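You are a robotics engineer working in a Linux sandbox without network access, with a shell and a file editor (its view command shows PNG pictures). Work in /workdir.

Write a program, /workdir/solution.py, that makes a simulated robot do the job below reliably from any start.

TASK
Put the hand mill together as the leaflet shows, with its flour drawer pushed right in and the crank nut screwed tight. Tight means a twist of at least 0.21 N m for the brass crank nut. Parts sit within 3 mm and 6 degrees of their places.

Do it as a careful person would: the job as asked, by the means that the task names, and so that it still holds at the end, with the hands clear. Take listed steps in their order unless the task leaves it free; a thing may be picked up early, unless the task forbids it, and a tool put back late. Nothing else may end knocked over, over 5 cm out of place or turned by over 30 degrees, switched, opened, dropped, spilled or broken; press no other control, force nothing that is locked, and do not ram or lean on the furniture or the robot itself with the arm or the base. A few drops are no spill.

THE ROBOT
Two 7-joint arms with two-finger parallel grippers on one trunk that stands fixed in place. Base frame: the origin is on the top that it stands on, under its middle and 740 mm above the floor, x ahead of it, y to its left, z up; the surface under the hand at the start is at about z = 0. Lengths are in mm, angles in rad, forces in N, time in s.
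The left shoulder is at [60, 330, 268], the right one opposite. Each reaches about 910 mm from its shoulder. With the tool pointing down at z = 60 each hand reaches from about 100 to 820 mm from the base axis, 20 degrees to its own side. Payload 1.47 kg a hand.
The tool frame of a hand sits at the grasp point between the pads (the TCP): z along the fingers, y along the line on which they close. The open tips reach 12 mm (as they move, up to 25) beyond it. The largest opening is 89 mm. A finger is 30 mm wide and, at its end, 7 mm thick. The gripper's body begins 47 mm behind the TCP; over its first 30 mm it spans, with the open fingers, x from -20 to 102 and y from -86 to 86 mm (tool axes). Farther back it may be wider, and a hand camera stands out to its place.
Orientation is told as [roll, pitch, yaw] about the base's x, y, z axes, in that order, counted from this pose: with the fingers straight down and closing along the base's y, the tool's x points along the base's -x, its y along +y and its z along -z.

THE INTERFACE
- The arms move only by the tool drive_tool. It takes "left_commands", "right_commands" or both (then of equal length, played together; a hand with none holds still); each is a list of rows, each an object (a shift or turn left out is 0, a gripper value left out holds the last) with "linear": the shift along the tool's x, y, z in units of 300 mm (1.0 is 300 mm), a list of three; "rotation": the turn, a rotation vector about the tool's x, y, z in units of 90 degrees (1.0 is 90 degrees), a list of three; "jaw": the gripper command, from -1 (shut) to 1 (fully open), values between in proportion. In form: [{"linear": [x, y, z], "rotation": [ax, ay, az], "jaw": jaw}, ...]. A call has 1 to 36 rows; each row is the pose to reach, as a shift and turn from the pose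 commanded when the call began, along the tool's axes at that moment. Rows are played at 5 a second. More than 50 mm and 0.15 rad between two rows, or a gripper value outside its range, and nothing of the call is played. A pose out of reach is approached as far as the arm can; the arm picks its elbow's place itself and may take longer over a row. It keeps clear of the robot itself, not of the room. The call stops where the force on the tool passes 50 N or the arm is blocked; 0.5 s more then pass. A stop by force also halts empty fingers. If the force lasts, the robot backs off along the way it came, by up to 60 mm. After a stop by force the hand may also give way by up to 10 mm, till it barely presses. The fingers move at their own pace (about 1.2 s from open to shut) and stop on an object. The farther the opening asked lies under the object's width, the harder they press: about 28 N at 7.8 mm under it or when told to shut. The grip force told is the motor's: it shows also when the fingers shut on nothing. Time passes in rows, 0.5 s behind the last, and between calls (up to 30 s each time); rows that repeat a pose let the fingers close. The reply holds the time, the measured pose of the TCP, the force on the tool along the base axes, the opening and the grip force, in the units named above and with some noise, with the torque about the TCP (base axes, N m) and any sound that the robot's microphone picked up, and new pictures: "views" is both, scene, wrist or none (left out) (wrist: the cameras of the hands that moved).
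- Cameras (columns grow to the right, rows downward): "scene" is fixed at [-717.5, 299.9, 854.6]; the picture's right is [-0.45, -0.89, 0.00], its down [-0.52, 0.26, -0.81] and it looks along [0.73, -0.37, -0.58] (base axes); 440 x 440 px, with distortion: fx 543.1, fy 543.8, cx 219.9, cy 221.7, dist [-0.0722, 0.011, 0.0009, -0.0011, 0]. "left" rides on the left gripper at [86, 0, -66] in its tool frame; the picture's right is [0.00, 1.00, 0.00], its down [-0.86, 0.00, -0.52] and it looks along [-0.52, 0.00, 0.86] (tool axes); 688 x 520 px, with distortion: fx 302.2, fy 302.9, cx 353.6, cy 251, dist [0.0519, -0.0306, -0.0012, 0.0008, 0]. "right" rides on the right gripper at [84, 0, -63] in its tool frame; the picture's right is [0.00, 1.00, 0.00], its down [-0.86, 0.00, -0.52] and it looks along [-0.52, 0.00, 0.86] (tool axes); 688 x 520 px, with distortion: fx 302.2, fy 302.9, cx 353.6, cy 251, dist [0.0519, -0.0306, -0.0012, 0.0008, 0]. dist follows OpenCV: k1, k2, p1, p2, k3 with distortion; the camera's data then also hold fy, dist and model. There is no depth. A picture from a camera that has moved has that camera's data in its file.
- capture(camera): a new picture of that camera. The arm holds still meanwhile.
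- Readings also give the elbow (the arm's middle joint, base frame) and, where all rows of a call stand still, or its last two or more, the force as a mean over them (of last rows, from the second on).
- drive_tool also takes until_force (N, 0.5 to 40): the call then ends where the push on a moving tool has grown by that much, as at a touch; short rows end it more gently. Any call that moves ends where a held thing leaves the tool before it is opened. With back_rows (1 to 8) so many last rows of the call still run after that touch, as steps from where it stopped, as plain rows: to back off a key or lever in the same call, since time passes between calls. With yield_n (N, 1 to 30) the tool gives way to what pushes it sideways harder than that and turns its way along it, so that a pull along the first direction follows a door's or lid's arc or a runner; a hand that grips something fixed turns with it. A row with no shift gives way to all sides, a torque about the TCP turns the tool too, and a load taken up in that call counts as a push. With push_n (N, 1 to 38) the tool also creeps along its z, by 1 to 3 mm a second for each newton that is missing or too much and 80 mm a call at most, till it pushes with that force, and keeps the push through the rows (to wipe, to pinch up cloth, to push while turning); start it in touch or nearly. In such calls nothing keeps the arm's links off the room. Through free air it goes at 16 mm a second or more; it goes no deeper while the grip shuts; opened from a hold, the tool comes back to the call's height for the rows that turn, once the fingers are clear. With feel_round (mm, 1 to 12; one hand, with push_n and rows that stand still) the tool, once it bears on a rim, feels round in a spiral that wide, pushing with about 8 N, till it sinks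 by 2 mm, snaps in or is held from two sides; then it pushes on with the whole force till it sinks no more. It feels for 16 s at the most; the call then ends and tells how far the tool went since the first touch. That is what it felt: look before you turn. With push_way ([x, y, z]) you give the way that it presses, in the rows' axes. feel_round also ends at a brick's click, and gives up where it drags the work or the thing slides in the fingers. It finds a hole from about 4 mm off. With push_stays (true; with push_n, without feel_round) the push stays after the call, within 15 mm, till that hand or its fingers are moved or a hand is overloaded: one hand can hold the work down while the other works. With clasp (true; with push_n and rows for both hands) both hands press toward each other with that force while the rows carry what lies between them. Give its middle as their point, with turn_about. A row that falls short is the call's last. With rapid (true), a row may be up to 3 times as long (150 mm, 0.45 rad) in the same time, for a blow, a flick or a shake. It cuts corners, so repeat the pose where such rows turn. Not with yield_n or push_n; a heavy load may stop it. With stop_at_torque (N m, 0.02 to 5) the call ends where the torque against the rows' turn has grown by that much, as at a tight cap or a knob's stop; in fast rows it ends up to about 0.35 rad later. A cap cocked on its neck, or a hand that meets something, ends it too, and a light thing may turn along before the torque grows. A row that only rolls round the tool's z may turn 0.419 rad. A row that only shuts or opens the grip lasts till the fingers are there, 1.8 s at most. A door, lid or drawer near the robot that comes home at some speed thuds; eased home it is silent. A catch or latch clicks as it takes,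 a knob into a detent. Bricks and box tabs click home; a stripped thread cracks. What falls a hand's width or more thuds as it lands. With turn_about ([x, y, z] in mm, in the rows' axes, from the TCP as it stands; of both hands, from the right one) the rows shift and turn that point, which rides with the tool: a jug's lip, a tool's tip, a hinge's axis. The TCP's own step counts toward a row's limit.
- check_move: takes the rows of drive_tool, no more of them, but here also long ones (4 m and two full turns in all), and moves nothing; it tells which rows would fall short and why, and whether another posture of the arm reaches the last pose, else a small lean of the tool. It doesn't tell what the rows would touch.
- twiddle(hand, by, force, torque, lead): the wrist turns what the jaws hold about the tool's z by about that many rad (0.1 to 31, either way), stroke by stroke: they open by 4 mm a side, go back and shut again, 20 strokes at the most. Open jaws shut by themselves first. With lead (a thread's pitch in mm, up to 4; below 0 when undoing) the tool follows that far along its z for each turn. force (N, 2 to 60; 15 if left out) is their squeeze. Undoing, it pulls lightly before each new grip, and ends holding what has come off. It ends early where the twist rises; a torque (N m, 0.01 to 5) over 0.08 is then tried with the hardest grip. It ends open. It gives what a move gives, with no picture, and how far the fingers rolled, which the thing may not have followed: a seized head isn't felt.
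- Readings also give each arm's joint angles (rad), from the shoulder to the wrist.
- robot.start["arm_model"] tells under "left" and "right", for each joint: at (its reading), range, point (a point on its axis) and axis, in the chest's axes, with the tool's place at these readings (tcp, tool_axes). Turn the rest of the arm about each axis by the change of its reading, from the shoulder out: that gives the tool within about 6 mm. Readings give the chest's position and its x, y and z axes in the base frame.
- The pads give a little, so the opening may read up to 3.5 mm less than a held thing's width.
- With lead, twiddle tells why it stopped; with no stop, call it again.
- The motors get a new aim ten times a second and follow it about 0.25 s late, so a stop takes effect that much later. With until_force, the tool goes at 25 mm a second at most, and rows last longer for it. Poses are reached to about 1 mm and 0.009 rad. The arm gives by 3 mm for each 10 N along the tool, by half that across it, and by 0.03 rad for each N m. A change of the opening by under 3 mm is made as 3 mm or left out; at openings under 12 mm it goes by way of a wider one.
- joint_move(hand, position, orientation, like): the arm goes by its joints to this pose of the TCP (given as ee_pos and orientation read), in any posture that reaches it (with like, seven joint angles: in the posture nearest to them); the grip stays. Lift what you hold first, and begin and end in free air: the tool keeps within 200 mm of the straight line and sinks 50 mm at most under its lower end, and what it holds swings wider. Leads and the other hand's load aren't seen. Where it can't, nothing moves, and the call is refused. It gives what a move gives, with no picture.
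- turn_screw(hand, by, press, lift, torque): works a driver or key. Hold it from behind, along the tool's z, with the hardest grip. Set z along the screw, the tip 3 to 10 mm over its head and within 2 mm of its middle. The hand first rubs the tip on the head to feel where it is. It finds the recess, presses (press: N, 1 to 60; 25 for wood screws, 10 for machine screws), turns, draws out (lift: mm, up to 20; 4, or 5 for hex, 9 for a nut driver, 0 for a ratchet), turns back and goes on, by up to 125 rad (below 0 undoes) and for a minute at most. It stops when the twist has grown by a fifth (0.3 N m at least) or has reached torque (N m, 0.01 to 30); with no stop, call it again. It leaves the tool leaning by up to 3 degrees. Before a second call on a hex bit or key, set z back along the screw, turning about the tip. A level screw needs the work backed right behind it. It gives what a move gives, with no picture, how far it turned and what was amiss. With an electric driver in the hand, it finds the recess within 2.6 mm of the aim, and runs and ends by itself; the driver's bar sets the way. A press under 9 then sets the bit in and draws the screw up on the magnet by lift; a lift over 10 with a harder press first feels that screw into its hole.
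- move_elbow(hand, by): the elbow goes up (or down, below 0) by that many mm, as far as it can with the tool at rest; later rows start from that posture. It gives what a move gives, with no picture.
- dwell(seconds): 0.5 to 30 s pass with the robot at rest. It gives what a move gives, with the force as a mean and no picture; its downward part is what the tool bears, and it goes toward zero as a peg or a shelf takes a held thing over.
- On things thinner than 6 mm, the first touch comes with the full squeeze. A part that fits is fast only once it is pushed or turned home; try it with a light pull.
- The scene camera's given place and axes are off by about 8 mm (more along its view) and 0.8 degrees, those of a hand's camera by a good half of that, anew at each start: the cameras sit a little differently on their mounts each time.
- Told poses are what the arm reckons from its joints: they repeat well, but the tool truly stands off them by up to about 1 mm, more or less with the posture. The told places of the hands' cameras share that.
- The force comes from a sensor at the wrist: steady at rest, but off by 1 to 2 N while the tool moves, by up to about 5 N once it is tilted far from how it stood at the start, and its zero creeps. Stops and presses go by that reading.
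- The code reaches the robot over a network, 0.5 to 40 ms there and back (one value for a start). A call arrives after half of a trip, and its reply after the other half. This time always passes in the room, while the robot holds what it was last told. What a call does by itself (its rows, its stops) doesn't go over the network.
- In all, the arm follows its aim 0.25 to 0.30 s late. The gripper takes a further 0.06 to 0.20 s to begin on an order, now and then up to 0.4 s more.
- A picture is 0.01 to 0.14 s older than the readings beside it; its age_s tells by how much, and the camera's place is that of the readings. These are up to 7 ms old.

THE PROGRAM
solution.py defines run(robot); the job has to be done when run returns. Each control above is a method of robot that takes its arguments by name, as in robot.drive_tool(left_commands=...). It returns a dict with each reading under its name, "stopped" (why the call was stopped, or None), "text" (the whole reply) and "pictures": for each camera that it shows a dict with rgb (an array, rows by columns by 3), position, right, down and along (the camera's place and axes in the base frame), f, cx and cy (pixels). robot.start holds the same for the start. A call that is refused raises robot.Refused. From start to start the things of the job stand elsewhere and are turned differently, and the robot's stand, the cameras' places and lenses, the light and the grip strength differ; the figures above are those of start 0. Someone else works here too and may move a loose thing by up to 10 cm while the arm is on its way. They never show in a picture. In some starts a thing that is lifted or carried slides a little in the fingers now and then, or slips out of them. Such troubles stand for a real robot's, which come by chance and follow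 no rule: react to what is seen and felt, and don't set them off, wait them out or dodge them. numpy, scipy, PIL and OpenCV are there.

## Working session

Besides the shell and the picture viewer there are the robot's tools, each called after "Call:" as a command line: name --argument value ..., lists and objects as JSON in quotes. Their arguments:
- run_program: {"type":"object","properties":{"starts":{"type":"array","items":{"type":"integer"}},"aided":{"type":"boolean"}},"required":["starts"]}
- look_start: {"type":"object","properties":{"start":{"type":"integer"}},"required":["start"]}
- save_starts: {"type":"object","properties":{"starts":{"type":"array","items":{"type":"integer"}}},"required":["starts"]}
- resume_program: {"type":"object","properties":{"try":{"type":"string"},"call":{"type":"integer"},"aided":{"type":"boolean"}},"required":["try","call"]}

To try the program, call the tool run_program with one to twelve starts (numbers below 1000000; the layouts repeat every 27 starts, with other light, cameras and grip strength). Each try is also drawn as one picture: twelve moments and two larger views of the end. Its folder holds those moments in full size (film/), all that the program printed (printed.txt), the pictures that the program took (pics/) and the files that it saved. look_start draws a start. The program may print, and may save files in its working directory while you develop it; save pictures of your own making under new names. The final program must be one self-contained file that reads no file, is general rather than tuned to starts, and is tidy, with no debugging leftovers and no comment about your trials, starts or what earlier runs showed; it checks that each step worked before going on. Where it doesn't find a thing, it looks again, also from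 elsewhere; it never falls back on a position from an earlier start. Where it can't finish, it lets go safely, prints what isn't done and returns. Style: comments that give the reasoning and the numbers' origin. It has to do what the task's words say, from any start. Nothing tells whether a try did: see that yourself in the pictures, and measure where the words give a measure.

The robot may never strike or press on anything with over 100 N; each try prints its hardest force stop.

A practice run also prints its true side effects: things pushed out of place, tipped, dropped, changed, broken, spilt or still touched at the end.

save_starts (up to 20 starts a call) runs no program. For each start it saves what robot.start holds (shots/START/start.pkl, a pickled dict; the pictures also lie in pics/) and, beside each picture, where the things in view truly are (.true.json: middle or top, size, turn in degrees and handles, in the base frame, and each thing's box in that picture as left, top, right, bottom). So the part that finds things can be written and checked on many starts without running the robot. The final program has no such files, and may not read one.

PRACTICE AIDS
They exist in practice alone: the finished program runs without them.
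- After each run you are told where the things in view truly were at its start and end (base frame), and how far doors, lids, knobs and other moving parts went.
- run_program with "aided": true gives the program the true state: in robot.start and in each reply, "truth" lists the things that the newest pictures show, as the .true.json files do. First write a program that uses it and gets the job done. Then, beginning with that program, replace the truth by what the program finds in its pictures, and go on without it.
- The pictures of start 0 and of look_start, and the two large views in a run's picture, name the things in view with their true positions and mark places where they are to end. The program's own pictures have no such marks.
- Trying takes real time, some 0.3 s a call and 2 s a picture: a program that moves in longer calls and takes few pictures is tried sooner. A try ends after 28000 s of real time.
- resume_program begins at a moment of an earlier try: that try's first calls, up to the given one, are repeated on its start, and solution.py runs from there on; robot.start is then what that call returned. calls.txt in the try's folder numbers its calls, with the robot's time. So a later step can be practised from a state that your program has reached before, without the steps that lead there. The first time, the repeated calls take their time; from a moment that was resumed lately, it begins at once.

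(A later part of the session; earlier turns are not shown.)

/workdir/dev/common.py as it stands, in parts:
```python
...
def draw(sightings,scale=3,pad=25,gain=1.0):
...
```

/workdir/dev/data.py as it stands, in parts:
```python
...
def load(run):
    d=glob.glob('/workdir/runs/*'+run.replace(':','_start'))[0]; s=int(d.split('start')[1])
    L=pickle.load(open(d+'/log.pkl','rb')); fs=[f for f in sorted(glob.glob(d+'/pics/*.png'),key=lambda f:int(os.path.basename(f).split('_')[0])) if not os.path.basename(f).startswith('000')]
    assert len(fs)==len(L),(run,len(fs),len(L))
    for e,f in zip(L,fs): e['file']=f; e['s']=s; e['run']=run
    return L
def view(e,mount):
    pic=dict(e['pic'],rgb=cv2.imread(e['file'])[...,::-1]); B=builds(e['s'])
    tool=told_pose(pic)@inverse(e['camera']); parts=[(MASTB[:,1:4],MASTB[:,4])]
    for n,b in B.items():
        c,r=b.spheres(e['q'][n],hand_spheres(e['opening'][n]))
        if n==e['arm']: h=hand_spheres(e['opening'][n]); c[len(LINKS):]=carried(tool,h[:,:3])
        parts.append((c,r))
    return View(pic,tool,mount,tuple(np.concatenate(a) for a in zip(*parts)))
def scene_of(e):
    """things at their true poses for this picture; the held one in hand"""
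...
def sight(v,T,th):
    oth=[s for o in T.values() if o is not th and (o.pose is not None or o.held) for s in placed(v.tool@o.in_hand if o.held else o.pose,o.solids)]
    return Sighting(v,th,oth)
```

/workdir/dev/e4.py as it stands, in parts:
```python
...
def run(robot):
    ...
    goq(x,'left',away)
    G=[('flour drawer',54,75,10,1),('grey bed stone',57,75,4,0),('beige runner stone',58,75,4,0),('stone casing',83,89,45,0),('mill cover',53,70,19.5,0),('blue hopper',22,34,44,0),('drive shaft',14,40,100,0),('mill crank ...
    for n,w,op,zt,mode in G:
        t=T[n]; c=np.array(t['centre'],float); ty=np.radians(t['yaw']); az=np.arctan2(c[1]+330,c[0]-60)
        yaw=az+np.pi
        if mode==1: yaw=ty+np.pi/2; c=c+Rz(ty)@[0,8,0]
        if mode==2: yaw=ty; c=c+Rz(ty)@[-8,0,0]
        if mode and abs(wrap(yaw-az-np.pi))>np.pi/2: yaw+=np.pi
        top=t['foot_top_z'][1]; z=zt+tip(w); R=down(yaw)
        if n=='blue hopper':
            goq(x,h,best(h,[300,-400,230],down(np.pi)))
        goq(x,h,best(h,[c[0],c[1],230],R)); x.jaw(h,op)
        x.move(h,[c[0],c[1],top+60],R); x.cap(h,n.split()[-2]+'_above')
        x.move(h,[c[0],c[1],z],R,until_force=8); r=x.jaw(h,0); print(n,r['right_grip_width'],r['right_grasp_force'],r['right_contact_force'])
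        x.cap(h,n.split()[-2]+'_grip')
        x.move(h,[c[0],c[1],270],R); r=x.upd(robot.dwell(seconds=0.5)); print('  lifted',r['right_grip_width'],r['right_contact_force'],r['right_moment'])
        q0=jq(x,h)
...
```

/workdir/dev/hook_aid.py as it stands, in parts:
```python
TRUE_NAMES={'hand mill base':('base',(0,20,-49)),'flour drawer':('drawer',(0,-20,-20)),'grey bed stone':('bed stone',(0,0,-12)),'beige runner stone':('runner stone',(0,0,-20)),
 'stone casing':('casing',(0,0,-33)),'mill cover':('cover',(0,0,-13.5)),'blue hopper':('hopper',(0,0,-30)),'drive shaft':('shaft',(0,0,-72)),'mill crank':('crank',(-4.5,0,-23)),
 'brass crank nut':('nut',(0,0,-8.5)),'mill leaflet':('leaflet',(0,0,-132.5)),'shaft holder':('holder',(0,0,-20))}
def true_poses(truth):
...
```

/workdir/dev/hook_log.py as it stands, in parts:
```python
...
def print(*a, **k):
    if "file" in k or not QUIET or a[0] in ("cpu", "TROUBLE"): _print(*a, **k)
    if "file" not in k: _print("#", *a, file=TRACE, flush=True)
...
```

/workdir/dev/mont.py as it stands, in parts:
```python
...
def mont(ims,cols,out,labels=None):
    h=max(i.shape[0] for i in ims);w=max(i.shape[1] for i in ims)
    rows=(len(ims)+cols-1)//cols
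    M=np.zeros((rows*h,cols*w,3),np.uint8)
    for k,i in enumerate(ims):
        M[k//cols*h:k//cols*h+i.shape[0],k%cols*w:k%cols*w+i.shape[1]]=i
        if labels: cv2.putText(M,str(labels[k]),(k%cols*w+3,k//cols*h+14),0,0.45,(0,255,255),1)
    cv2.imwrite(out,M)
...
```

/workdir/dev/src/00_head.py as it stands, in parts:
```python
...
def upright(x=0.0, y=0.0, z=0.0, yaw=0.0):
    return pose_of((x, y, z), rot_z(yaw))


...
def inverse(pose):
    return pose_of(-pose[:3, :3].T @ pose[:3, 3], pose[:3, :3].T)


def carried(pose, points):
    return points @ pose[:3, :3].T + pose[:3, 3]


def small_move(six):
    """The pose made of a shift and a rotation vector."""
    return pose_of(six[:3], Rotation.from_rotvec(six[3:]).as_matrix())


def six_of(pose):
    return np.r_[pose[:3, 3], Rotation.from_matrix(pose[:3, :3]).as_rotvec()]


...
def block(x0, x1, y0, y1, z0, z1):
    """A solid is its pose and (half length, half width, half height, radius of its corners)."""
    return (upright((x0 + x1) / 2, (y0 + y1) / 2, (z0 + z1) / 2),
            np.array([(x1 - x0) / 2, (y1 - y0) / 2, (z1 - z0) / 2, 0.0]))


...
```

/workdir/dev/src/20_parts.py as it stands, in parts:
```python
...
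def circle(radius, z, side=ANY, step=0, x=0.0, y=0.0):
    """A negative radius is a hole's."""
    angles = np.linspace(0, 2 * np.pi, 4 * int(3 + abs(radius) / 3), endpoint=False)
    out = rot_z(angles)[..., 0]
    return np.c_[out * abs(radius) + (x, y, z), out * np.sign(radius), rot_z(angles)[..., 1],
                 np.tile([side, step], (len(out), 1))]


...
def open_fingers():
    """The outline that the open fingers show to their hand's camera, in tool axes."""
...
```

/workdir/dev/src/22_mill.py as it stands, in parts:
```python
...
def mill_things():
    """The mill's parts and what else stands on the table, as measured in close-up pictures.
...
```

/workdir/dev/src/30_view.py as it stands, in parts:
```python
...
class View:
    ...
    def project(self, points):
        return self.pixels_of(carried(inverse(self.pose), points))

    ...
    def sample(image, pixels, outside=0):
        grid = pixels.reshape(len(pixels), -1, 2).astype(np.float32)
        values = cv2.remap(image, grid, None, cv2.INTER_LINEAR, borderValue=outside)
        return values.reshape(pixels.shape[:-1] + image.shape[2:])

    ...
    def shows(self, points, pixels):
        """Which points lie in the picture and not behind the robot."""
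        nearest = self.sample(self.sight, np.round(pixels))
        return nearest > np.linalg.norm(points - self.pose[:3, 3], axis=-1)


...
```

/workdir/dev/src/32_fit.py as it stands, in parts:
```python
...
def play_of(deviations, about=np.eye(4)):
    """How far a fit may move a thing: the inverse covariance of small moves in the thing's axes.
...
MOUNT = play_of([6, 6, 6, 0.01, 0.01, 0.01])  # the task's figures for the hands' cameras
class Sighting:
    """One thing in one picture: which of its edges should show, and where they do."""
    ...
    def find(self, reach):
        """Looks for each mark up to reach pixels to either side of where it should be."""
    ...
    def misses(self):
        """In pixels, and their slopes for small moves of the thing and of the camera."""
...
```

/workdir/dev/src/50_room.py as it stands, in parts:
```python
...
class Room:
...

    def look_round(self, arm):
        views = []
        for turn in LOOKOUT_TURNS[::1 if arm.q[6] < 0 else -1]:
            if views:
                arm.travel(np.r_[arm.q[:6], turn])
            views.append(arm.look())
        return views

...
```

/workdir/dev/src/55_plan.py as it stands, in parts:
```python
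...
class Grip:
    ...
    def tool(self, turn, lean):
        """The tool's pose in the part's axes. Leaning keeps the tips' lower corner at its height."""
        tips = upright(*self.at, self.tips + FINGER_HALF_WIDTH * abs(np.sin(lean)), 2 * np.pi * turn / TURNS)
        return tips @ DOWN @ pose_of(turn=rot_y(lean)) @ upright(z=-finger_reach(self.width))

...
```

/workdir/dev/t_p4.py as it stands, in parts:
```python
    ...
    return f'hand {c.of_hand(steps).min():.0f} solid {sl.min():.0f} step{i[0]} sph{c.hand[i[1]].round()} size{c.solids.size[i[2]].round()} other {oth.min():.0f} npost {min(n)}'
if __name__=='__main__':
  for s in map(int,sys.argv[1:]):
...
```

```bash
cd /workdir/dev; cat > bundle.py <<'E'
from data import *
import scipy.sparse as sp, scipy.linalg as sl
RUNS=['011:16','012:2','012:5','012:9','014:10','014:16']
def build(runs=RUNS,names=None):
    """list of items (entry, view, [(key, thing)])"""
    items=[]; poses={}; priors={}; mounts={}; M=mill_things()
    for r in runs:
        L=load(r)
        for e in L: mounts[(r,e['arm'])]=e['mount'].copy()
        prev=None
        for i,e in enumerate(L):
            if any(t['tilt']>3 for t in e['truth']): continue
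            v=view(e,mounts[(r,e['arm'])]); v.dtool=np.zeros(6); v.told0=v.told.copy(); v.tool0=v.tool.copy()
            T=scene_of(e); now={TRUE_NAMES[t['name']][0]:t for t in e['truth'] if t['name'] in TRUE_NAMES}
            ths=[]
            for n,th in T.items():
                if n not in now or (th.pose is None and not th.held): continue
                t=now[n]
                if th.held and t['foot_top_z'][0]>0.5:
                    key=(r,n,i); poses[key]=th.in_hand.copy(); priors[key]=(th.in_hand.copy(),play_of([1.5,.3,1.5,.004,.02,.015],inverse(th.in_hand)@upright(z=15)))
                else:
                    key=(r,n,tuple(t['centre']),t['yaw']); p=true_poses([t])[n]; th.in_hand=None; th.pose=p
                    if key not in poses:
                        poses[key]=p.copy(); tab=p[2,3]==0
                        priors[key]=(p.copy(),play_of([.4,.4,.02 if tab else .3,.0005 if tab else .003,.0005 if tab else .003,.006]))
                ths.append((key,th))
            items.append((e,v,T,ths))
    return items,poses,priors,mounts,M
def run_bundle(items,poses,priors,mounts,M,F,reaches=(4,3,2,2),fix=(),dimprior=1.0,skip=('leaflet',)):
    groups={}
    for n,th in list(M.items())+[('fingers',F)]:
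        for g in range(len(th.groups)): groups[(n,g)]=None
    idx={}; N=0
    for k in mounts: idx[('m',k)]=N; N+=6
    for i in range(len(items)): idx[('v',i)]=N; N+=6
    for k in poses: idx[('p',k)]=N; N+=6
    for k in groups: idx[('g',k)]=N; N+=2
    if not hasattr(F,'dg'): F.dg={k:np.zeros(2) for k in groups}
    dg=F.dg
    for reach in reaches:
        H=np.zeros((N,N)); b=np.zeros(N); stats={}
        def add(cols,J,m,w): H[np.ix_(cols,cols)]+=J.T*w@J; b[cols]+=J.T*w@m
        def prior(i,K,x): H[i:i+len(x),i:i+len(x)]+=K; b[i:i+len(x)]+=K@x
        for k,m in mounts.items(): prior(idx[('m',k)],MOUNT,m)
        for k,(p0,K) in priors.items(): prior(idx[('p',k)],K,six_of(inverse(p0)@poses[k]))
        for k in groups: prior(idx[('g',k)],np.eye(2)/(0.02 if k[0] in fix else dimprior)**2,dg[k])
        def use(s,name,cols_m,cols_v,cols_p,scale=1):
            if not len(s.edges): return
            s.find(reach); m,Jt,Jc=s.misses(); w=scale*s.weight/(1+(m/(reach/3))**2)**2
            gs=s.edges[:,11].astype(int); ug=np.unique(gs); Jg=np.zeros((len(m),2*len(ug)))
            for j,g in enumerate(ug):
                k=gs==g; Jg[k,2*j]=(Jt[k,:3]*s.edges[k,3:6]).sum(1)
                second=np.cross(s.edges[k,3:6],s.edges[k,6:9]); second*=np.sign(second@[1e-3,1e-6,1])[:,None]
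                Jg[k,2*j+1]=(Jt[k,:3]*second).sum(1)
                stats.setdefault((name,g),[]).append(np.c_[m[k],s.weight[k]])
            cols=list(cols_m); Js=[Jc]
            if cols_v is not None and not s.thing.held:
                # moving the tool by d equals moving the thing by the opposite
                A=inverse(s.pose)@s.view.tool; R,t=A[:3,:3],A[:3,3]
                Ad=np.block([[R,np.cross(t,R.T).T],[np.zeros((3,3)),R]])
                Js.append(-Jt@Ad); cols+=list(cols_v)
            if cols_p is not None: Js.append(Jt); cols+=list(cols_p)
            Js.append(Jg); cols+=[idx[('g',(name,g))]+a for g in ug for a in (0,1)]
            add(np.array(cols),np.concatenate(Js,1),m,w)
        r6=lambda k: range(idx[k],idx[k]+6); surveys={}
        for i,(e,v,T,ths) in enumerate(items):
            prior(idx[('v',i)],play_of([.5,.5,.5,.0015,.0015,.0015]),v.dtool)
            v.tool=v.tool0@small_move(v.dtool); v.told=v.tool@e['camera']
            for key,th in ths:
                th.edges=M[th.name].edges; th.solids=M[th.name].solids
                if th.held: th.in_hand=poses[key]
                else: th.pose=poses[key]
            for key,th in ths:
                if th.name in skip: continue
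                use(sight(v,T,th),th.name,r6(('m',(e['run'],e['arm']))),r6(('v',i)),r6(('p',key)))
            if e['where']=='look_round': surveys.setdefault((e['run'],e['arm']),[]).append(v)
        for k,vs in surveys.items():
            v=copy.copy(vs[0]); v.smooth=np.max([w.smooth for w in vs],0); v.sight=np.full_like(v.sight,1e4)
            use(Sighting(v,F),'fingers',r6(('m',k)),None,None)
        x=-sl.cho_solve(sl.cho_factor(H),b)
        for k,m in mounts.items(): m+=x[idx[('m',k)]:][:6]
        for i,(e,v,T,ths) in enumerate(items): v.dtool+=x[idx[('v',i)]:][:6]
        for k in poses: poses[k]=poses[k]@small_move(x[idx[('p',k)]:][:6])
        for (n,g) in groups:
            d=x[idx[('g',(n,g))]:][:2]; dg[(n,g)]+=d; th=F if n=='fingers' else M[n]; k=th.edges[:,11]==g
            second=np.cross(th.edges[k,3:6],th.edges[k,6:9]); second*=np.sign(second@[1e-3,1e-6,1])[:,None]
            th.edges[k,:3]+=th.edges[k,3:6]*d[0]+second*d[1]
        allm=np.concatenate([np.concatenate(s) for s in stats.values()]); print('reach',reach,'n',len(allm),'ok',np.mean((abs(allm[:,0])<1)&(allm[:,1]>.1)).round(3),'med',np.median(abs(allm[:,0])).round(3),flush=True)
    C=np.sqrt(np.diag(np.linalg.inv(H)))
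    for (n,g) in groups:
        if (n,g) not in stats: continue
        th=F if n=='fingers' else M[n]; ed=th.edges[th.edges[:,11]==g][0]; s=np.concatenate(stats[(n,g)])
        print(f"{n[:7]:7} g{g} at {ed[:3].round(2)} out {ed[3:6].round().astype(int)} s{ed[9]:+.0f}{ed[10]:+.0f} d {dg[(n,g)]} ± {C[idx[('g',(n,g))]:][:2]/2} n={len(s)} ok={np.mean((abs(s[:,0])<1)&(s[:,1]>.1)):.2f} med={np.median(abs(s[:,0])):.2f}")
    return C,idx
if __name__=='__main__':
    items,poses,priors,mounts,M=build(); F=open_fingers(); m0={k:m.copy() for k,m in mounts.items()}
    C,idx=run_bundle(items,poses,priors,mounts,M,F)
    for k in mounts: print(k,mounts[k]*[1,1,1,1e3,1e3,1e3],'change',(mounts[k]-m0[k])*[1,1,1,1e3,1e3,1e3])
    D=np.array([v.dtool for _,v,_,_ in items]); print('dtool',D.mean(0)*[1,1,1,1e3,1e3,1e3],D.std(0)*[1,1,1,1e3,1e3,1e3])
    pickle.dump((poses,mounts,[v.dtool for _,v,_,_ in items]),open('bundle.pkl','wb'))
E
time python3 bundle.py
```

```text
reach 4 n 72747 ok 0.455 med 1.074
reach 3 n 71194 ok 0.803 med 0.356
reach 2 n 70835 ok 0.869 med 0.265
reach 2 n 70897 ok 0.878 med 0.246
base    g0 at [ -69.55 -114.61   13.14] out [ 0 -1  0] s-1+1 d [-0.09 -0.26] ± [0.04 0.09] n=1761 ok=0.94 med=0.13
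base    g1 at [ -74.59 -109.44   12.84] out [-1  0  0] s-1+1 d [-0.11 -0.56] ± [0.03 0.1 ] n=1100 ok=0.98 med=0.17
base    g2 at [  74.68 -109.44   12.84] out [1 0 0] s-1+1 d [-0.02 -0.56] ± [0.03 0.1 ] n=1018 ok=0.96 med=0.28
base    g3 at [-69.55  74.5   13.18] out [0 1 0] s-1+1 d [-0.2  -0.22] ± [0.03 0.15] n=839 ok=0.92 med=0.16
base    g4 at [-60.   -69.88  60.74] out [ 0 -1  0] s+0-1 d [ 0.08 -0.46] ± [0.02 0.08] n=2217 ok=0.88 med=0.21
base    g5 at [-64.74 -65.    60.78] out [-1  0  0] s+0-1 d [-0.06 -0.42] ± [0.01 0.08] n=2933 ok=0.93 med=0.19
base    g6 at [ 64.86 -65.    60.61] out [1 0 0] s+0-1 d [ 0.06 -0.59] ± [0.02 0.08] n=2353 ok=0.90 med=0.17
base    g7 at [-60.    64.65  61.03] out [0 1 0] s+0-1 d [-0.15 -0.17] ± [0.01 0.07] n=3171 ok=0.91 med=0.26
base    g8 at [48.82  0.   69.25] out [1 0 0] s-1+1 d [ 0.02 -0.75] ± [0.01 0.08] n=3190 ok=0.97 med=0.18
base    g9 at [48.74  0.   61.93] out [1 0 0] s+1+1 d [ 0.14 -0.07] ± [0.02 0.08] n=1600 ok=0.94 med=0.20
base    g10 at [42.37  0.   67.54] out [-1  0  0] s-1+1 d [ 0.03 -1.46] ± [0.03 0.13] n=1642 ok=0.89 med=0.27
drawer  g0 at [-27.89   4.38  30.22] out [-1  0  0] s-1-1 d [-0.11  1.72] ± [0.07 0.18] n=525 ok=0.89 med=0.21
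drawer  g1 at [27.97  4.38 29.36] out [1 0 0] s-1-1 d [-0.03  0.86] ± [0.07 0.21] n=383 ok=0.94 med=0.15
drawer  g2 at [-24.    69.93  29.82] out [0 1 0] s-1-1 d [-0.07  1.32] ± [0.08 0.09] n=514 ok=0.89 med=0.21
drawer  g3 at [-24.16   8.13  29.58] out [1 0 0] s-1-1 d [-0.16  1.08] ± [0.11 0.26] n=112 ok=1.00 med=0.12
drawer  g4 at [24.09  8.13 30.23] out [-1  0  0] s-1-1 d [-0.09  1.73] ± [0.1  0.27] n=206 ok=0.90 med=0.14
drawer  g5 at [-20.31  65.89  29.34] out [ 0 -1  0] s-1-1 d [0.11 0.84] ± [0.1  0.33] n=130 ok=0.88 med=0.20
drawer  g6 at [-26.87  -7.81  38.42] out [ 0 -1  0] s-1+0 d [-0.19 -0.08] ± [0.07 0.15] n=614 ok=0.89 med=0.27
drawer  g7 at [-26.87  -0.11  38.33] out [0 1 0] s-1+0 d [-0.11 -0.17] ± [0.07 0.1 ] n=692 ok=0.77 med=0.36
drawer  g8 at [-26.87  -7.42  -0.36] out [ 0 -1  0] s+1+0 d [-0.58 -0.36] ± [0.11 0.2 ] n=323 ok=0.67 med=0.31
drawer  g9 at [-30.71  -6.67  38.5 ] out [-1  0  0] s-1+0 d [-0.29 -0.  ] ± [0.08 0.17] n=299 ok=0.86 med=0.34
drawer  g10 at [30.64 -6.67 38.48] out [1 0 0] s-1+0 d [-0.36 -0.02] ± [0.07 0.17] n=301 ok=0.83 med=0.38
bed sto g0 at [28.89  0.   23.16] out [1 0 0] s+0+0 d [-0.01 -0.54] ± [0.01 0.08] n=3330 ok=0.91 med=0.26
bed sto g1 at [-7.46 -9.93 23.52] out [0 1 0] s+0-1 d [ 0.02 -0.48] ± [0.01 0.08] n=1936 ok=0.92 med=0.29
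runner  g0 at [28.98  0.   22.79] out [1 0 0] s+0-1 d [-0.02 -0.81] ± [0.01 0.08] n=3526 ok=0.89 med=0.20
runner  g1 at [12.17  0.   39.25] out [1 0 0] s+0-1 d [-0.13 -0.35] ± [0.01 0.08] n=2375 ok=0.87 med=0.30
runner  g2 at [-5.11 -6.95 39.27] out [0 1 0] s-1-1 d [ 0.2  -0.73] ± [0.03 0.08] n=943 ok=0.92 med=0.26
casing  g0 at [42.04  0.   65.27] out [1 0 0] s+0-1 d [ 0.04 -0.33] ± [0.01 0.07] n=4845 ok=0.77 med=0.26
casing  g1 at [32.87  0.   63.75] out [-1  0  0] s-1-1 d [ 0.23 -0.55] ± [0.04 0.12] n=778 ok=0.87 med=0.20
casing  g2 at [41.84  0.   -0.01] out [1 0 0] s+1+0 d [-0.16 -0.01] ± [0.03 0.09] n=1868 ok=0.92 med=0.28
cover   g0 at [41.87  0.   14.03] out [1 0 0] s+0+0 d [-0.13 -0.57] ± [0.01 0.08] n=4551 ok=0.87 med=0.25
cover   g1 at [26.8  0.  26. ] out [1 0 0] s+1-1 d [-0.2 -1. ] ± [0.03 0.08] n=1409 ok=0.93 med=0.21
cover   g2 at [19.61  0.   24.99] out [-1  0  0] s+0-1 d [ 0.09 -0.51] ± [0.01 0.08] n=1506 ok=0.84 med=0.34
hopper  g0 at [43.55  0.   59.7 ] out [1 0 0] s-1+0 d [-0.45  0.2 ] ± [0.02 0.08] n=2991 ok=0.75 med=0.39
hopper  g1 at [40.68  0.   59.64] out [-1  0  0] s-1+0 d [ 0.12 -0.36] ± [0.02 0.08] n=2404 ok=0.95 med=0.21
hopper  g2 at [11.34  0.   59.39] out [1 0 0] s+0-1 d [ 0.14 -0.61] ± [0.01 0.08] n=1791 ok=0.92 med=0.29
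hopper  g3 at [ 8.94  0.   59.46] out [-1  0  0] s-1-1 d [-1.34  1.96] ± [0.04 0.09] n=750 ok=0.83 med=0.45
holder  g0 at [-35.38 -39.86   6.96] out [ 0 -1  0] s-1+0 d [ 0.06 -1.04] ± [0.04 0.1 ] n=896 ok=0.96 med=0.18
holder  g1 at [-35.11 -39.98   0.19] out [ 0 -1  0] s+1+0 d [0.48 0.19] ± [0.07 0.12] n=646 ok=0.66 med=0.28
shaft   g0 at [  3.06   0.   143.22] out [1 0 0] s-1-1 d [-0.94 -0.78] ± [0.08 0.16] n=255 ok=0.69 med=0.41
crank   g0 at [12.53  0.   10.75] out [1 0 0] s-1+1 d [-0.07  0.25] ± [0.06 0.1 ] n=738 ok=0.59 med=0.46
crank   g1 at [-37.6    0.    13.49] out [1 0 0] s-1+1 d [-0.7   0.99] ± [0.04 0.09] n=1287 ok=0.73 med=0.45
crank   g2 at [-3.73 -5.37 11.48] out [0 1 0] s-1+0 d [0.23 0.48] ± [0.06 0.11] n=508 ok=0.85 med=0.23
crank   g3 at [16.75  7.86  4.53] out [0 1 0] s-1+1 d [-0.14  1.03] ± [0.07 0.14] n=234 ok=0.76 med=0.18
crank   g4 at [16.75 -7.98  4.53] out [ 0 -1  0] s-1+1 d [-0.02  1.03] ± [0.08 0.16] n=234 ok=0.79 med=0.27
crank   g5 at [-33.12   7.94   4.5 ] out [0 1 0] s-1+1 d [-0.06  1.  ] ± [0.08 0.13] n=214 ok=0.75 med=0.25
crank   g6 at [-33.12  -8.09   4.58] out [ 0 -1  0] s-1+1 d [0.09 1.08] ± [0.12 0.17] n=125 ok=0.81 med=0.19
crank   g7 at [-37.69   0.     1.61] out [1 0 0] s+1+1 d [-0.69 -1.39] ± [0.08 0.13] n=725 ok=0.73 med=0.36
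nut     g0 at [14.78  0.   16.64] out [1 0 0] s+0-1 d [ 0.08 -0.36] ± [0.01 0.08] n=2143 ok=0.95 med=0.17
nut     g1 at [ 4.    0.   16.28] out [-1  0  0] s+0-1 d [ 0.1  -0.32] ± [0.01 0.08] n=1294 ok=0.93 med=0.28
fingers g0 at [-10.11  45.05  12.14] out [ 0 -1  0] s+0+1 d [-0.65  0.14] ± [0.24 0.41] n=96 ok=0.58 med=0.65
fingers g1 at [-15.19  44.91   6.73] out [ 0 -1  0] s+0+1 d [-0.51 -0.19] ± [0.2  0.43] n=120 ok=0.62 med=0.41
fingers g2 at [14.61 47.88 11.6 ] out [0 0 1] s+0+1 d [-0.4  -0.39] ± [0.36 0.33] n=48 ok=0.65 med=0.38
fingers g3 at [15.11 51.95  8.14] out [0 1 0] s+0+1 d [0.55 0.11] ± [0.27 0.37] n=72 ok=0.58 med=0.55
fingers g4 at [-10.11 -44.57  11.66] out [0 1 0] s+0+1 d [-0.17 -0.34] ± [0.23 0.39] n=96 ok=0.73 med=0.36
fingers g5 at [-15.4  -44.56   6.73] out [0 1 0] s+0+1 d [-0.16 -0.4 ] ± [0.18 0.4 ] n=120 ok=0.83 med=0.26
fingers g6 at [ 14.64 -47.88  11.79] out [0 0 1] s+0+1 d [-0.21 -0.36] ± [0.37 0.33] n=48 ok=0.46 med=0.78
fingers g7 at [ 15.01 -51.61   8.14] out [ 0 -1  0] s+0+1 d [0.21 0.01] ± [0.27 0.36] n=72 ok=0.75 med=0.37
('011:16', 'right') [ 1.8   2.27  0.29 -5.15 -2.3  12.34] change [ 0.31 -0.05 -0.49  0.08 -2.45  3.58]
('011:16', 'left') [ 0.31 -0.3   1.58 -7.65 -0.29 -3.97] change [-0.52  0.29 -0.72  0.37  1.76 -3.57]
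('012:2', 'right') [-0.98  3.78 -5.37 -2.54 -7.87 -6.72] change [-0.42 -0.13 -0.87 -0.46  1.09 -1.58]
('012:2', 'left') [-0.68 -2.07 -2.87 -2.32  3.27 -2.16] change [-0.68 -2.07 -2.87 -2.32  3.27 -2.16]
('012:5', 'right') [ -4.8   -0.95  -0.02   1.71   3.29 -16.09] change [-1.28 -0.06 -0.56 -0.01  5.11 -7.91]
('012:5', 'left') [-0.03 -1.75  1.58  0.63  2.73  9.13] change [-0.03 -1.75  1.58  0.63  2.73  9.13]
('012:9', 'right') [-1.14  0.46 -7.9   2.53  9.83  6.77] change [-0.7   0.04 -0.16 -1.11  2.53  0.46]
('012:9', 'left') [-4.35  3.2   1.73 -2.99  3.86 -1.84] change [-0.21 -0.08 -0.38 -0.49  0.81 -3.11]
('014:10', 'right') [-0.91  4.28 -0.56  2.57  8.25 -3.88] change [-0.23  0.5  -0.84  1.14  1.63 -2.01]
('014:10', 'left') [ 1.08  4.4   6.87  0.33  4.02 -6.38] change [-0.44  0.17 -0.81 -0.23  1.29 -3.2 ]
('014:16', 'right') [ 1.79  2.19  0.17 -5.61 -1.75 12.78] change [-0.02 -0.   -0.82 -0.71 -0.17  1.22]
('014:16', 'left') [ 0.27 -0.24  1.68 -7.64 -0.25 -3.83] change [-0.22  0.19 -0.64 -0.15  0.96 -2.5 ]
dtool [ 0.    0.06 -0.   -0.01 -0.   -0.  ] [0.33 0.36 0.22 0.81 0.8  0.44]
real	0m27.778s
user	0m24.735s
sys	0m4.466s
```

```bash
cd /workdir/dev; cat > evid.py <<'E'
from bundle import *
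items,poses,priors,mounts,M=build(); P,Mo,D=pickle.load(open('bundle.pkl','rb'))
for k in mounts: mounts[k][:]=Mo[k]
for (e,v,T,ths),d in zip(items,D):
    v.tool=v.tool0@small_move(d); v.told=v.tool@e['camera']
    for key,th in ths:
        if th.held: th.in_hand=P[key]
        else: th.pose=P[key]
def evidence(name,rs,zs,x=0.,mode='all',maxd=260):
    """signed slope (brighter outward +) and magnitude for far and near side"""
    acc=np.zeros((2,len(zs),len(rs),2)); cnt=np.zeros((2,len(zs),len(rs)))+1e-3
    for e,v,T,ths in items:
        for key,th in ths:
            if th.name!=name: continue
            pose=v.tool@th.in_hand if th.held else th.pose
            if mode=='table' and (th.held or pose[2,3]>9): continue
            if mode=='held' and not th.held: continue
            if mode=='mill' and (th.held or pose[2,3]<9): continue
            pose=pose@upright(x); eye=carried(inverse(pose),v.pose[:3,3])
            if np.linalg.norm(eye)>maxd+np.mean(zs) or (not th.held and pose[2,3]>9 and any(o.pose is not None and not o.held and o.pose[2,3]+o.height>pose[2,3]+th.height+3 and np.hypot(*(o.pose-pose)[:2,3])<10 for _,o in ths)): continue
            a0=np.arctan2(eye[1],eye[0])
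            for side,base in enumerate((np.pi,0)):
                for a in a0+base+np.linspace(-1.3,1.3,14):
                    o=np.array([np.cos(a),np.sin(a),0]); t=np.array([-o[1],o[0],0])
                    p=rs[None,:,None]*o+zs[:,None,None]*[0,0,1]; W=carried(pose,p)
                    px=v.project(W); ac=(v.project(carried(pose,p+.2*t))-px)[...,::-1]*[1,-1]
                    ac*=np.sign((ac*(v.project(carried(pose,p+.2*o))-px)).sum(-1,keepdims=True)); ac/=np.linalg.norm(ac,axis=-1,keepdims=True)+1e-9
                    sl=v.sample(v.smooth,px+.5*ac)-v.sample(v.smooth,px-.5*ac); ok=v.shows(W,px)
                    acc[side,...,0]+=np.clip(sl.mean(-1),-12,12)*ok; acc[side,...,1]+=np.minimum(np.sqrt((sl**2).mean(-1)),12)*ok; cnt[side]+=ok
    return acc/cnt[...,None]
def show(name,r1,z0,z1,x=0.,mode='all',res=.25,sc=2):
    rs=np.arange(0.5,r1,res); zs=np.arange(z1,z0,-res); E=evidence(name,rs,zs,x,mode); ims=[]
    for side in (0,1):
        s,m=E[side,...,0],E[side,...,1]
        im=np.stack([m*.5+np.maximum(-s,0)*.7,m*.6,m*.5+np.maximum(s,0)*.7],-1)*20
        im=cv2.resize(im.clip(0,255).astype(np.uint8),None,fx=sc,fy=sc,interpolation=cv2.INTER_LINEAR)
        for r in range(0,int(r1),5):
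            for z in range(-10,200,5): cv2.circle(im,(int((r-.5)/res*sc+sc/2),int((z1-z)/res*sc+sc/2)),1,(0,255,0) if r%10==0 and z%10==0 else (0,120,0),-1)
        cv2.putText(im,f"{name} {mode} {['far','near'][side]} z{z0}..{z1}",(3,12),0,.4,(0,255,255),1); ims.append(im)
        from scipy.ndimage import maximum_filter
        pk=np.argwhere((m==maximum_filter(m,(13,7)))&(m>4)); pk=pk[np.argsort(-m[tuple(pk.T)])][:7]
        print(name,mode,['far ','near'][side],' '.join(f"({rs[j]:.1f},{zs[i]:.1f}|{m[i,j]:.0f},{s[i,j]:+.0f})" for i,j in pk))
    return ims
if __name__=='__main__':
    ims=[]
    for a in eval(sys.argv[1]): ims+=show(*a)
    mont(ims,int(sys.argv[2]),'v.png')
E
time python3 evid.py "[('cover',47,-5,33),('hopper',47,25,65),('runner stone',47,-5,45),('crank',25,-5,20),('crank',25,-5,20,-55.),('crank',25,10,52,70.),('shaft',12,110,150),('nut',20,-5,22)]" 4
```

```text
cover all far  (41.2,15.2|8,+5) (19.5,25.0|8,+7) (21.2,26.2|7,+6) (17.2,29.5|7,+6) (26.5,26.8|6,+1) (17.0,33.0|5,+4) (31.5,23.0|5,+3)
cover all near (19.5,24.8|9,+5) (26.8,25.8|9,-8) (42.2,8.8|9,+6) (42.0,14.0|8,+1) (42.2,-2.5|6,+0) (13.2,16.8|5,+1) (12.2,6.0|5,-2)
hopper all far  (40.0,60.0|12,+11) (11.8,58.8|11,-11) (7.2,58.0|11,+11) (3.8,64.5|9,+4) (13.0,53.0|9,+2) (45.5,57.2|8,-0) (41.0,44.5|8,-8)
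hopper all near (11.2,59.5|12,-12) (9.0,59.0|12,+11) (40.8,59.8|11,+11) (43.8,59.0|8,-5) (43.8,42.5|7,-0) (0.5,63.8|5,-4) (1.5,40.5|4,-2)
runner stone all far  (12.2,39.0|11,-10) (6.0,37.2|9,+9) (3.5,42.0|8,+7) (28.5,23.0|8,-4) (1.5,45.0|7,+1) (8.0,39.2|7,+6) (5.5,43.2|7,-0)
runner stone all near (12.2,39.5|10,-9) (6.5,38.2|9,+9) (29.0,22.5|8,-7) (4.5,32.8|8,+1) (12.5,24.0|7,-4) (29.0,0.0|6,-4) (0.5,44.0|5,-4)
crank all far  (5.8,11.5|6,+4) (12.2,11.2|5,+2) (0.5,5.0|5,+1) (3.2,-4.5|4,+1) (0.5,0.8|4,+2) (20.5,-1.8|4,+2)
crank all near (5.5,11.2|7,+0) (11.8,10.2|6,-4) (0.5,2.5|4,-2) (12.2,0.5|4,+3)
crank all far  (17.0,14.0|9,+8)
crank all near (17.5,1.5|6,+5) (18.5,13.0|6,-1) (14.8,15.2|5,-4) (13.5,-3.8|4,+3) (18.5,18.0|4,+0)
crank all far  (10.2,39.2|5,+2) (7.0,45.8|4,+0)
crank all near (11.5,39.2|6,+3) (11.8,17.0|6,+2) (12.0,21.0|6,+2)
shaft all far  (2.8,143.2|8,-8) (0.5,138.2|6,+5) (4.2,135.5|5,+3) (0.5,123.2|5,+3) (2.0,134.5|5,-1) (5.8,129.8|5,-0) (4.2,128.0|5,+1)
shaft all near (3.0,143.0|8,-7) (5.8,128.2|6,-4) (1.8,139.5|6,-5) (3.0,125.0|6,-4) (0.8,139.0|6,-6) (3.5,129.5|6,-1) (2.2,128.2|6,-4)
nut all far  (3.8,17.0|12,+12) (14.8,16.5|12,-11) (0.5,11.2|8,-7) (0.5,-0.8|6,+6) (17.2,3.2|4,+1)
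nut all near (3.8,15.8|12,+12) (14.5,16.0|12,-12) (14.5,4.2|8,-5) (0.5,21.5|8,-5) (0.5,0.0|6,-6) (9.0,-4.0|5,-3) (6.2,6.0|5,-4)
real	1m32.631s
user	1m26.268s
sys	0m6.135s
```

View /workdir/dev/v.png

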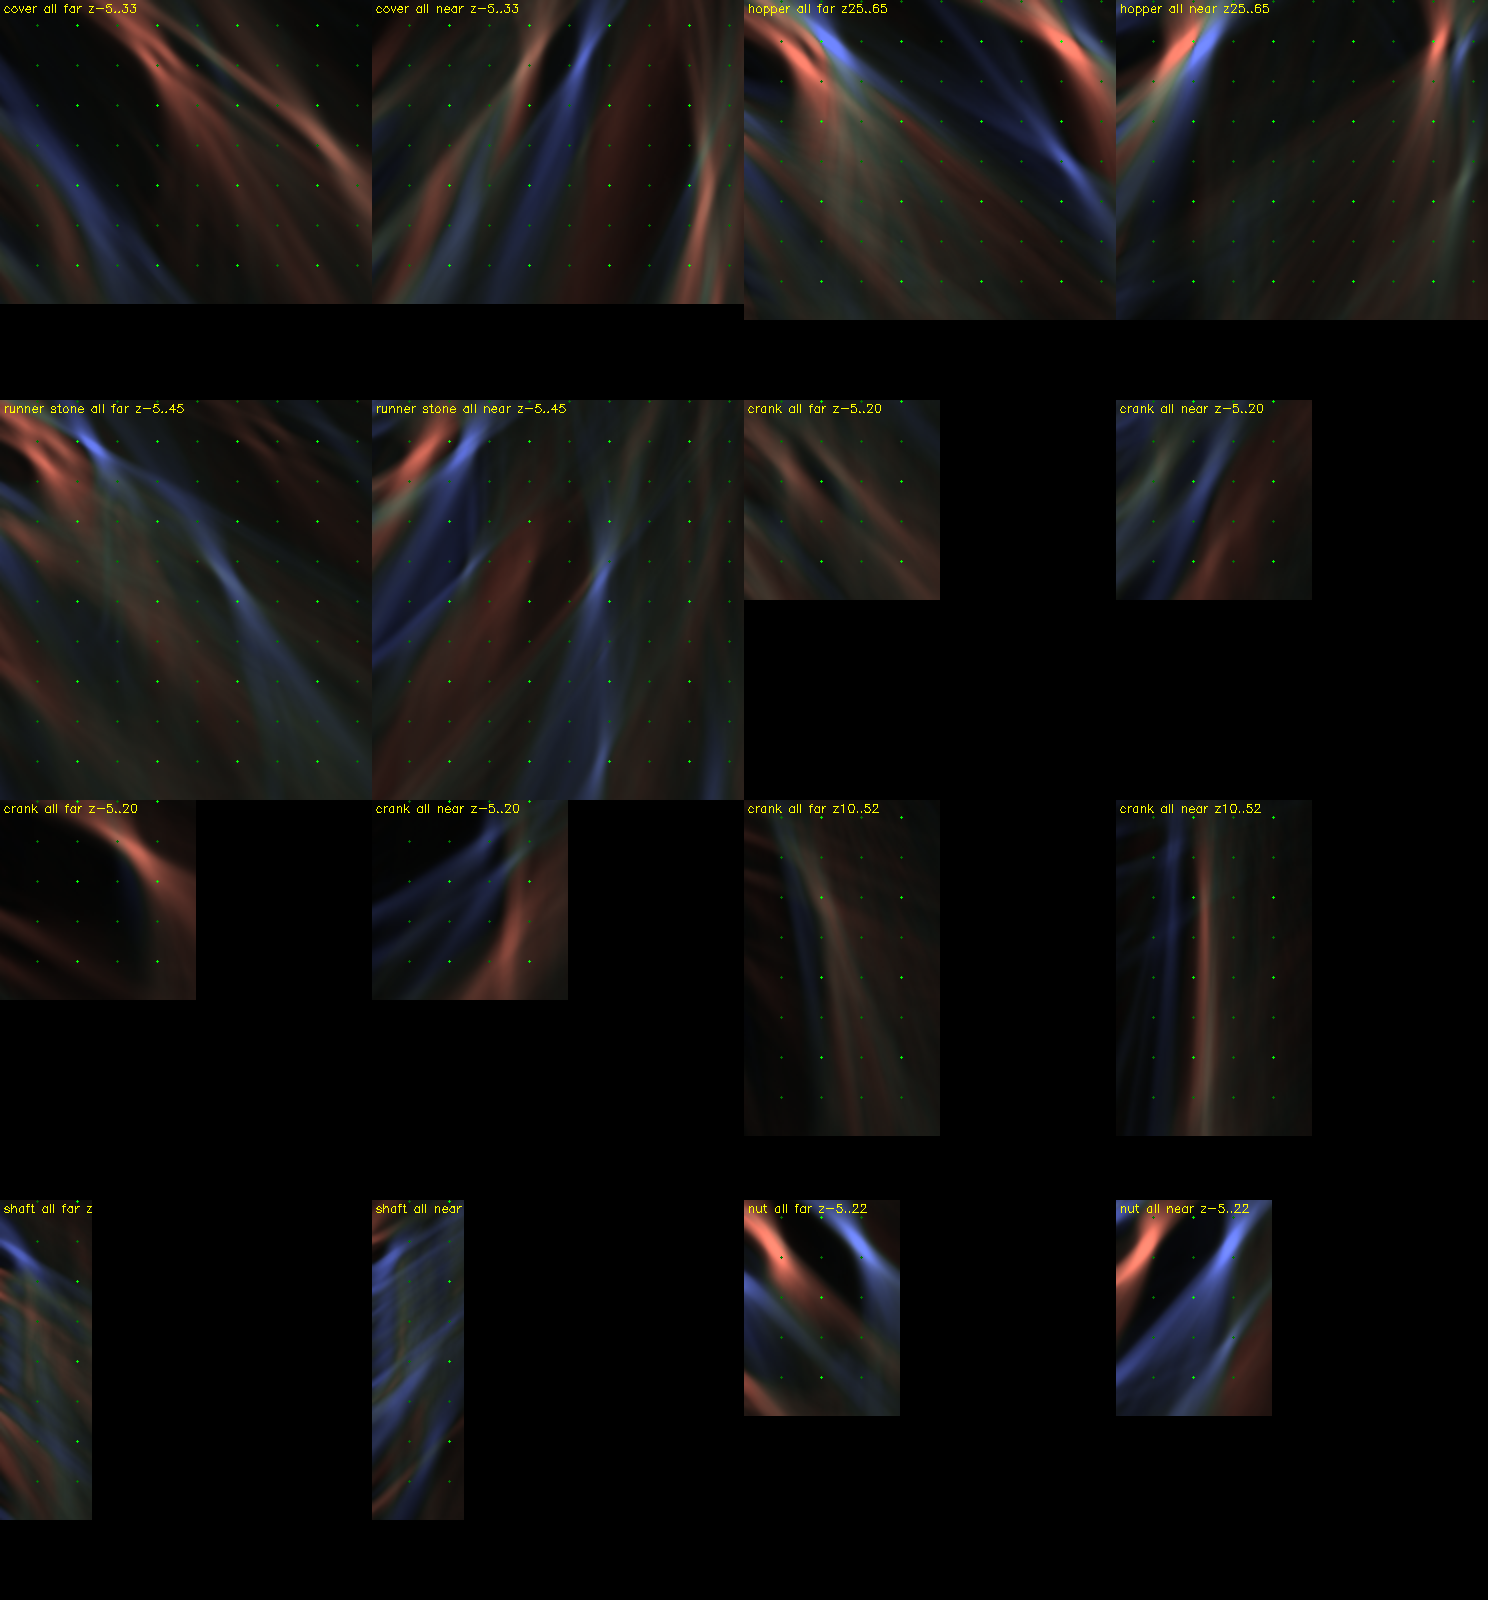

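```bash
cd /workdir/dev; cat > t_z.py <<'E'
from evid import *
ims=[]
for e,v,T,ths in items:
    if e['run'] in('014:16','012:9') and e['load'] and e['load'][0]=='crank' and len(ims)<3 and e['where']!='hover':
        im=(255*(v.rgb[80:460,270:440,::-1]/255)**0.5).astype(np.uint8); ims.append(cv2.resize(im,None,fx=2.4,fy=2.4,interpolation=cv2.INTER_CUBIC))
vs=[v for e,v,T,ths in items if e['run']=='014:16' and e['arm']=='left' and e['where']=='look_round']
v=copy.copy(vs[0]); v.smooth=np.max([w.smooth for w in vs],0); v.sight=np.full_like(v.sight,1e4); v.rgb=255*(np.max([w.rgb for w in vs],0)/255)**.5
s=Sighting(v,open_fingers()); s.find(3); im=draw([s],4,25); w=im.shape[1]
ims.append(np.vstack([im[:,:410],im[:,-410:]]))
mont(ims,4,'v.png')
E
python3 t_z.py
```

```text
(no output)
```

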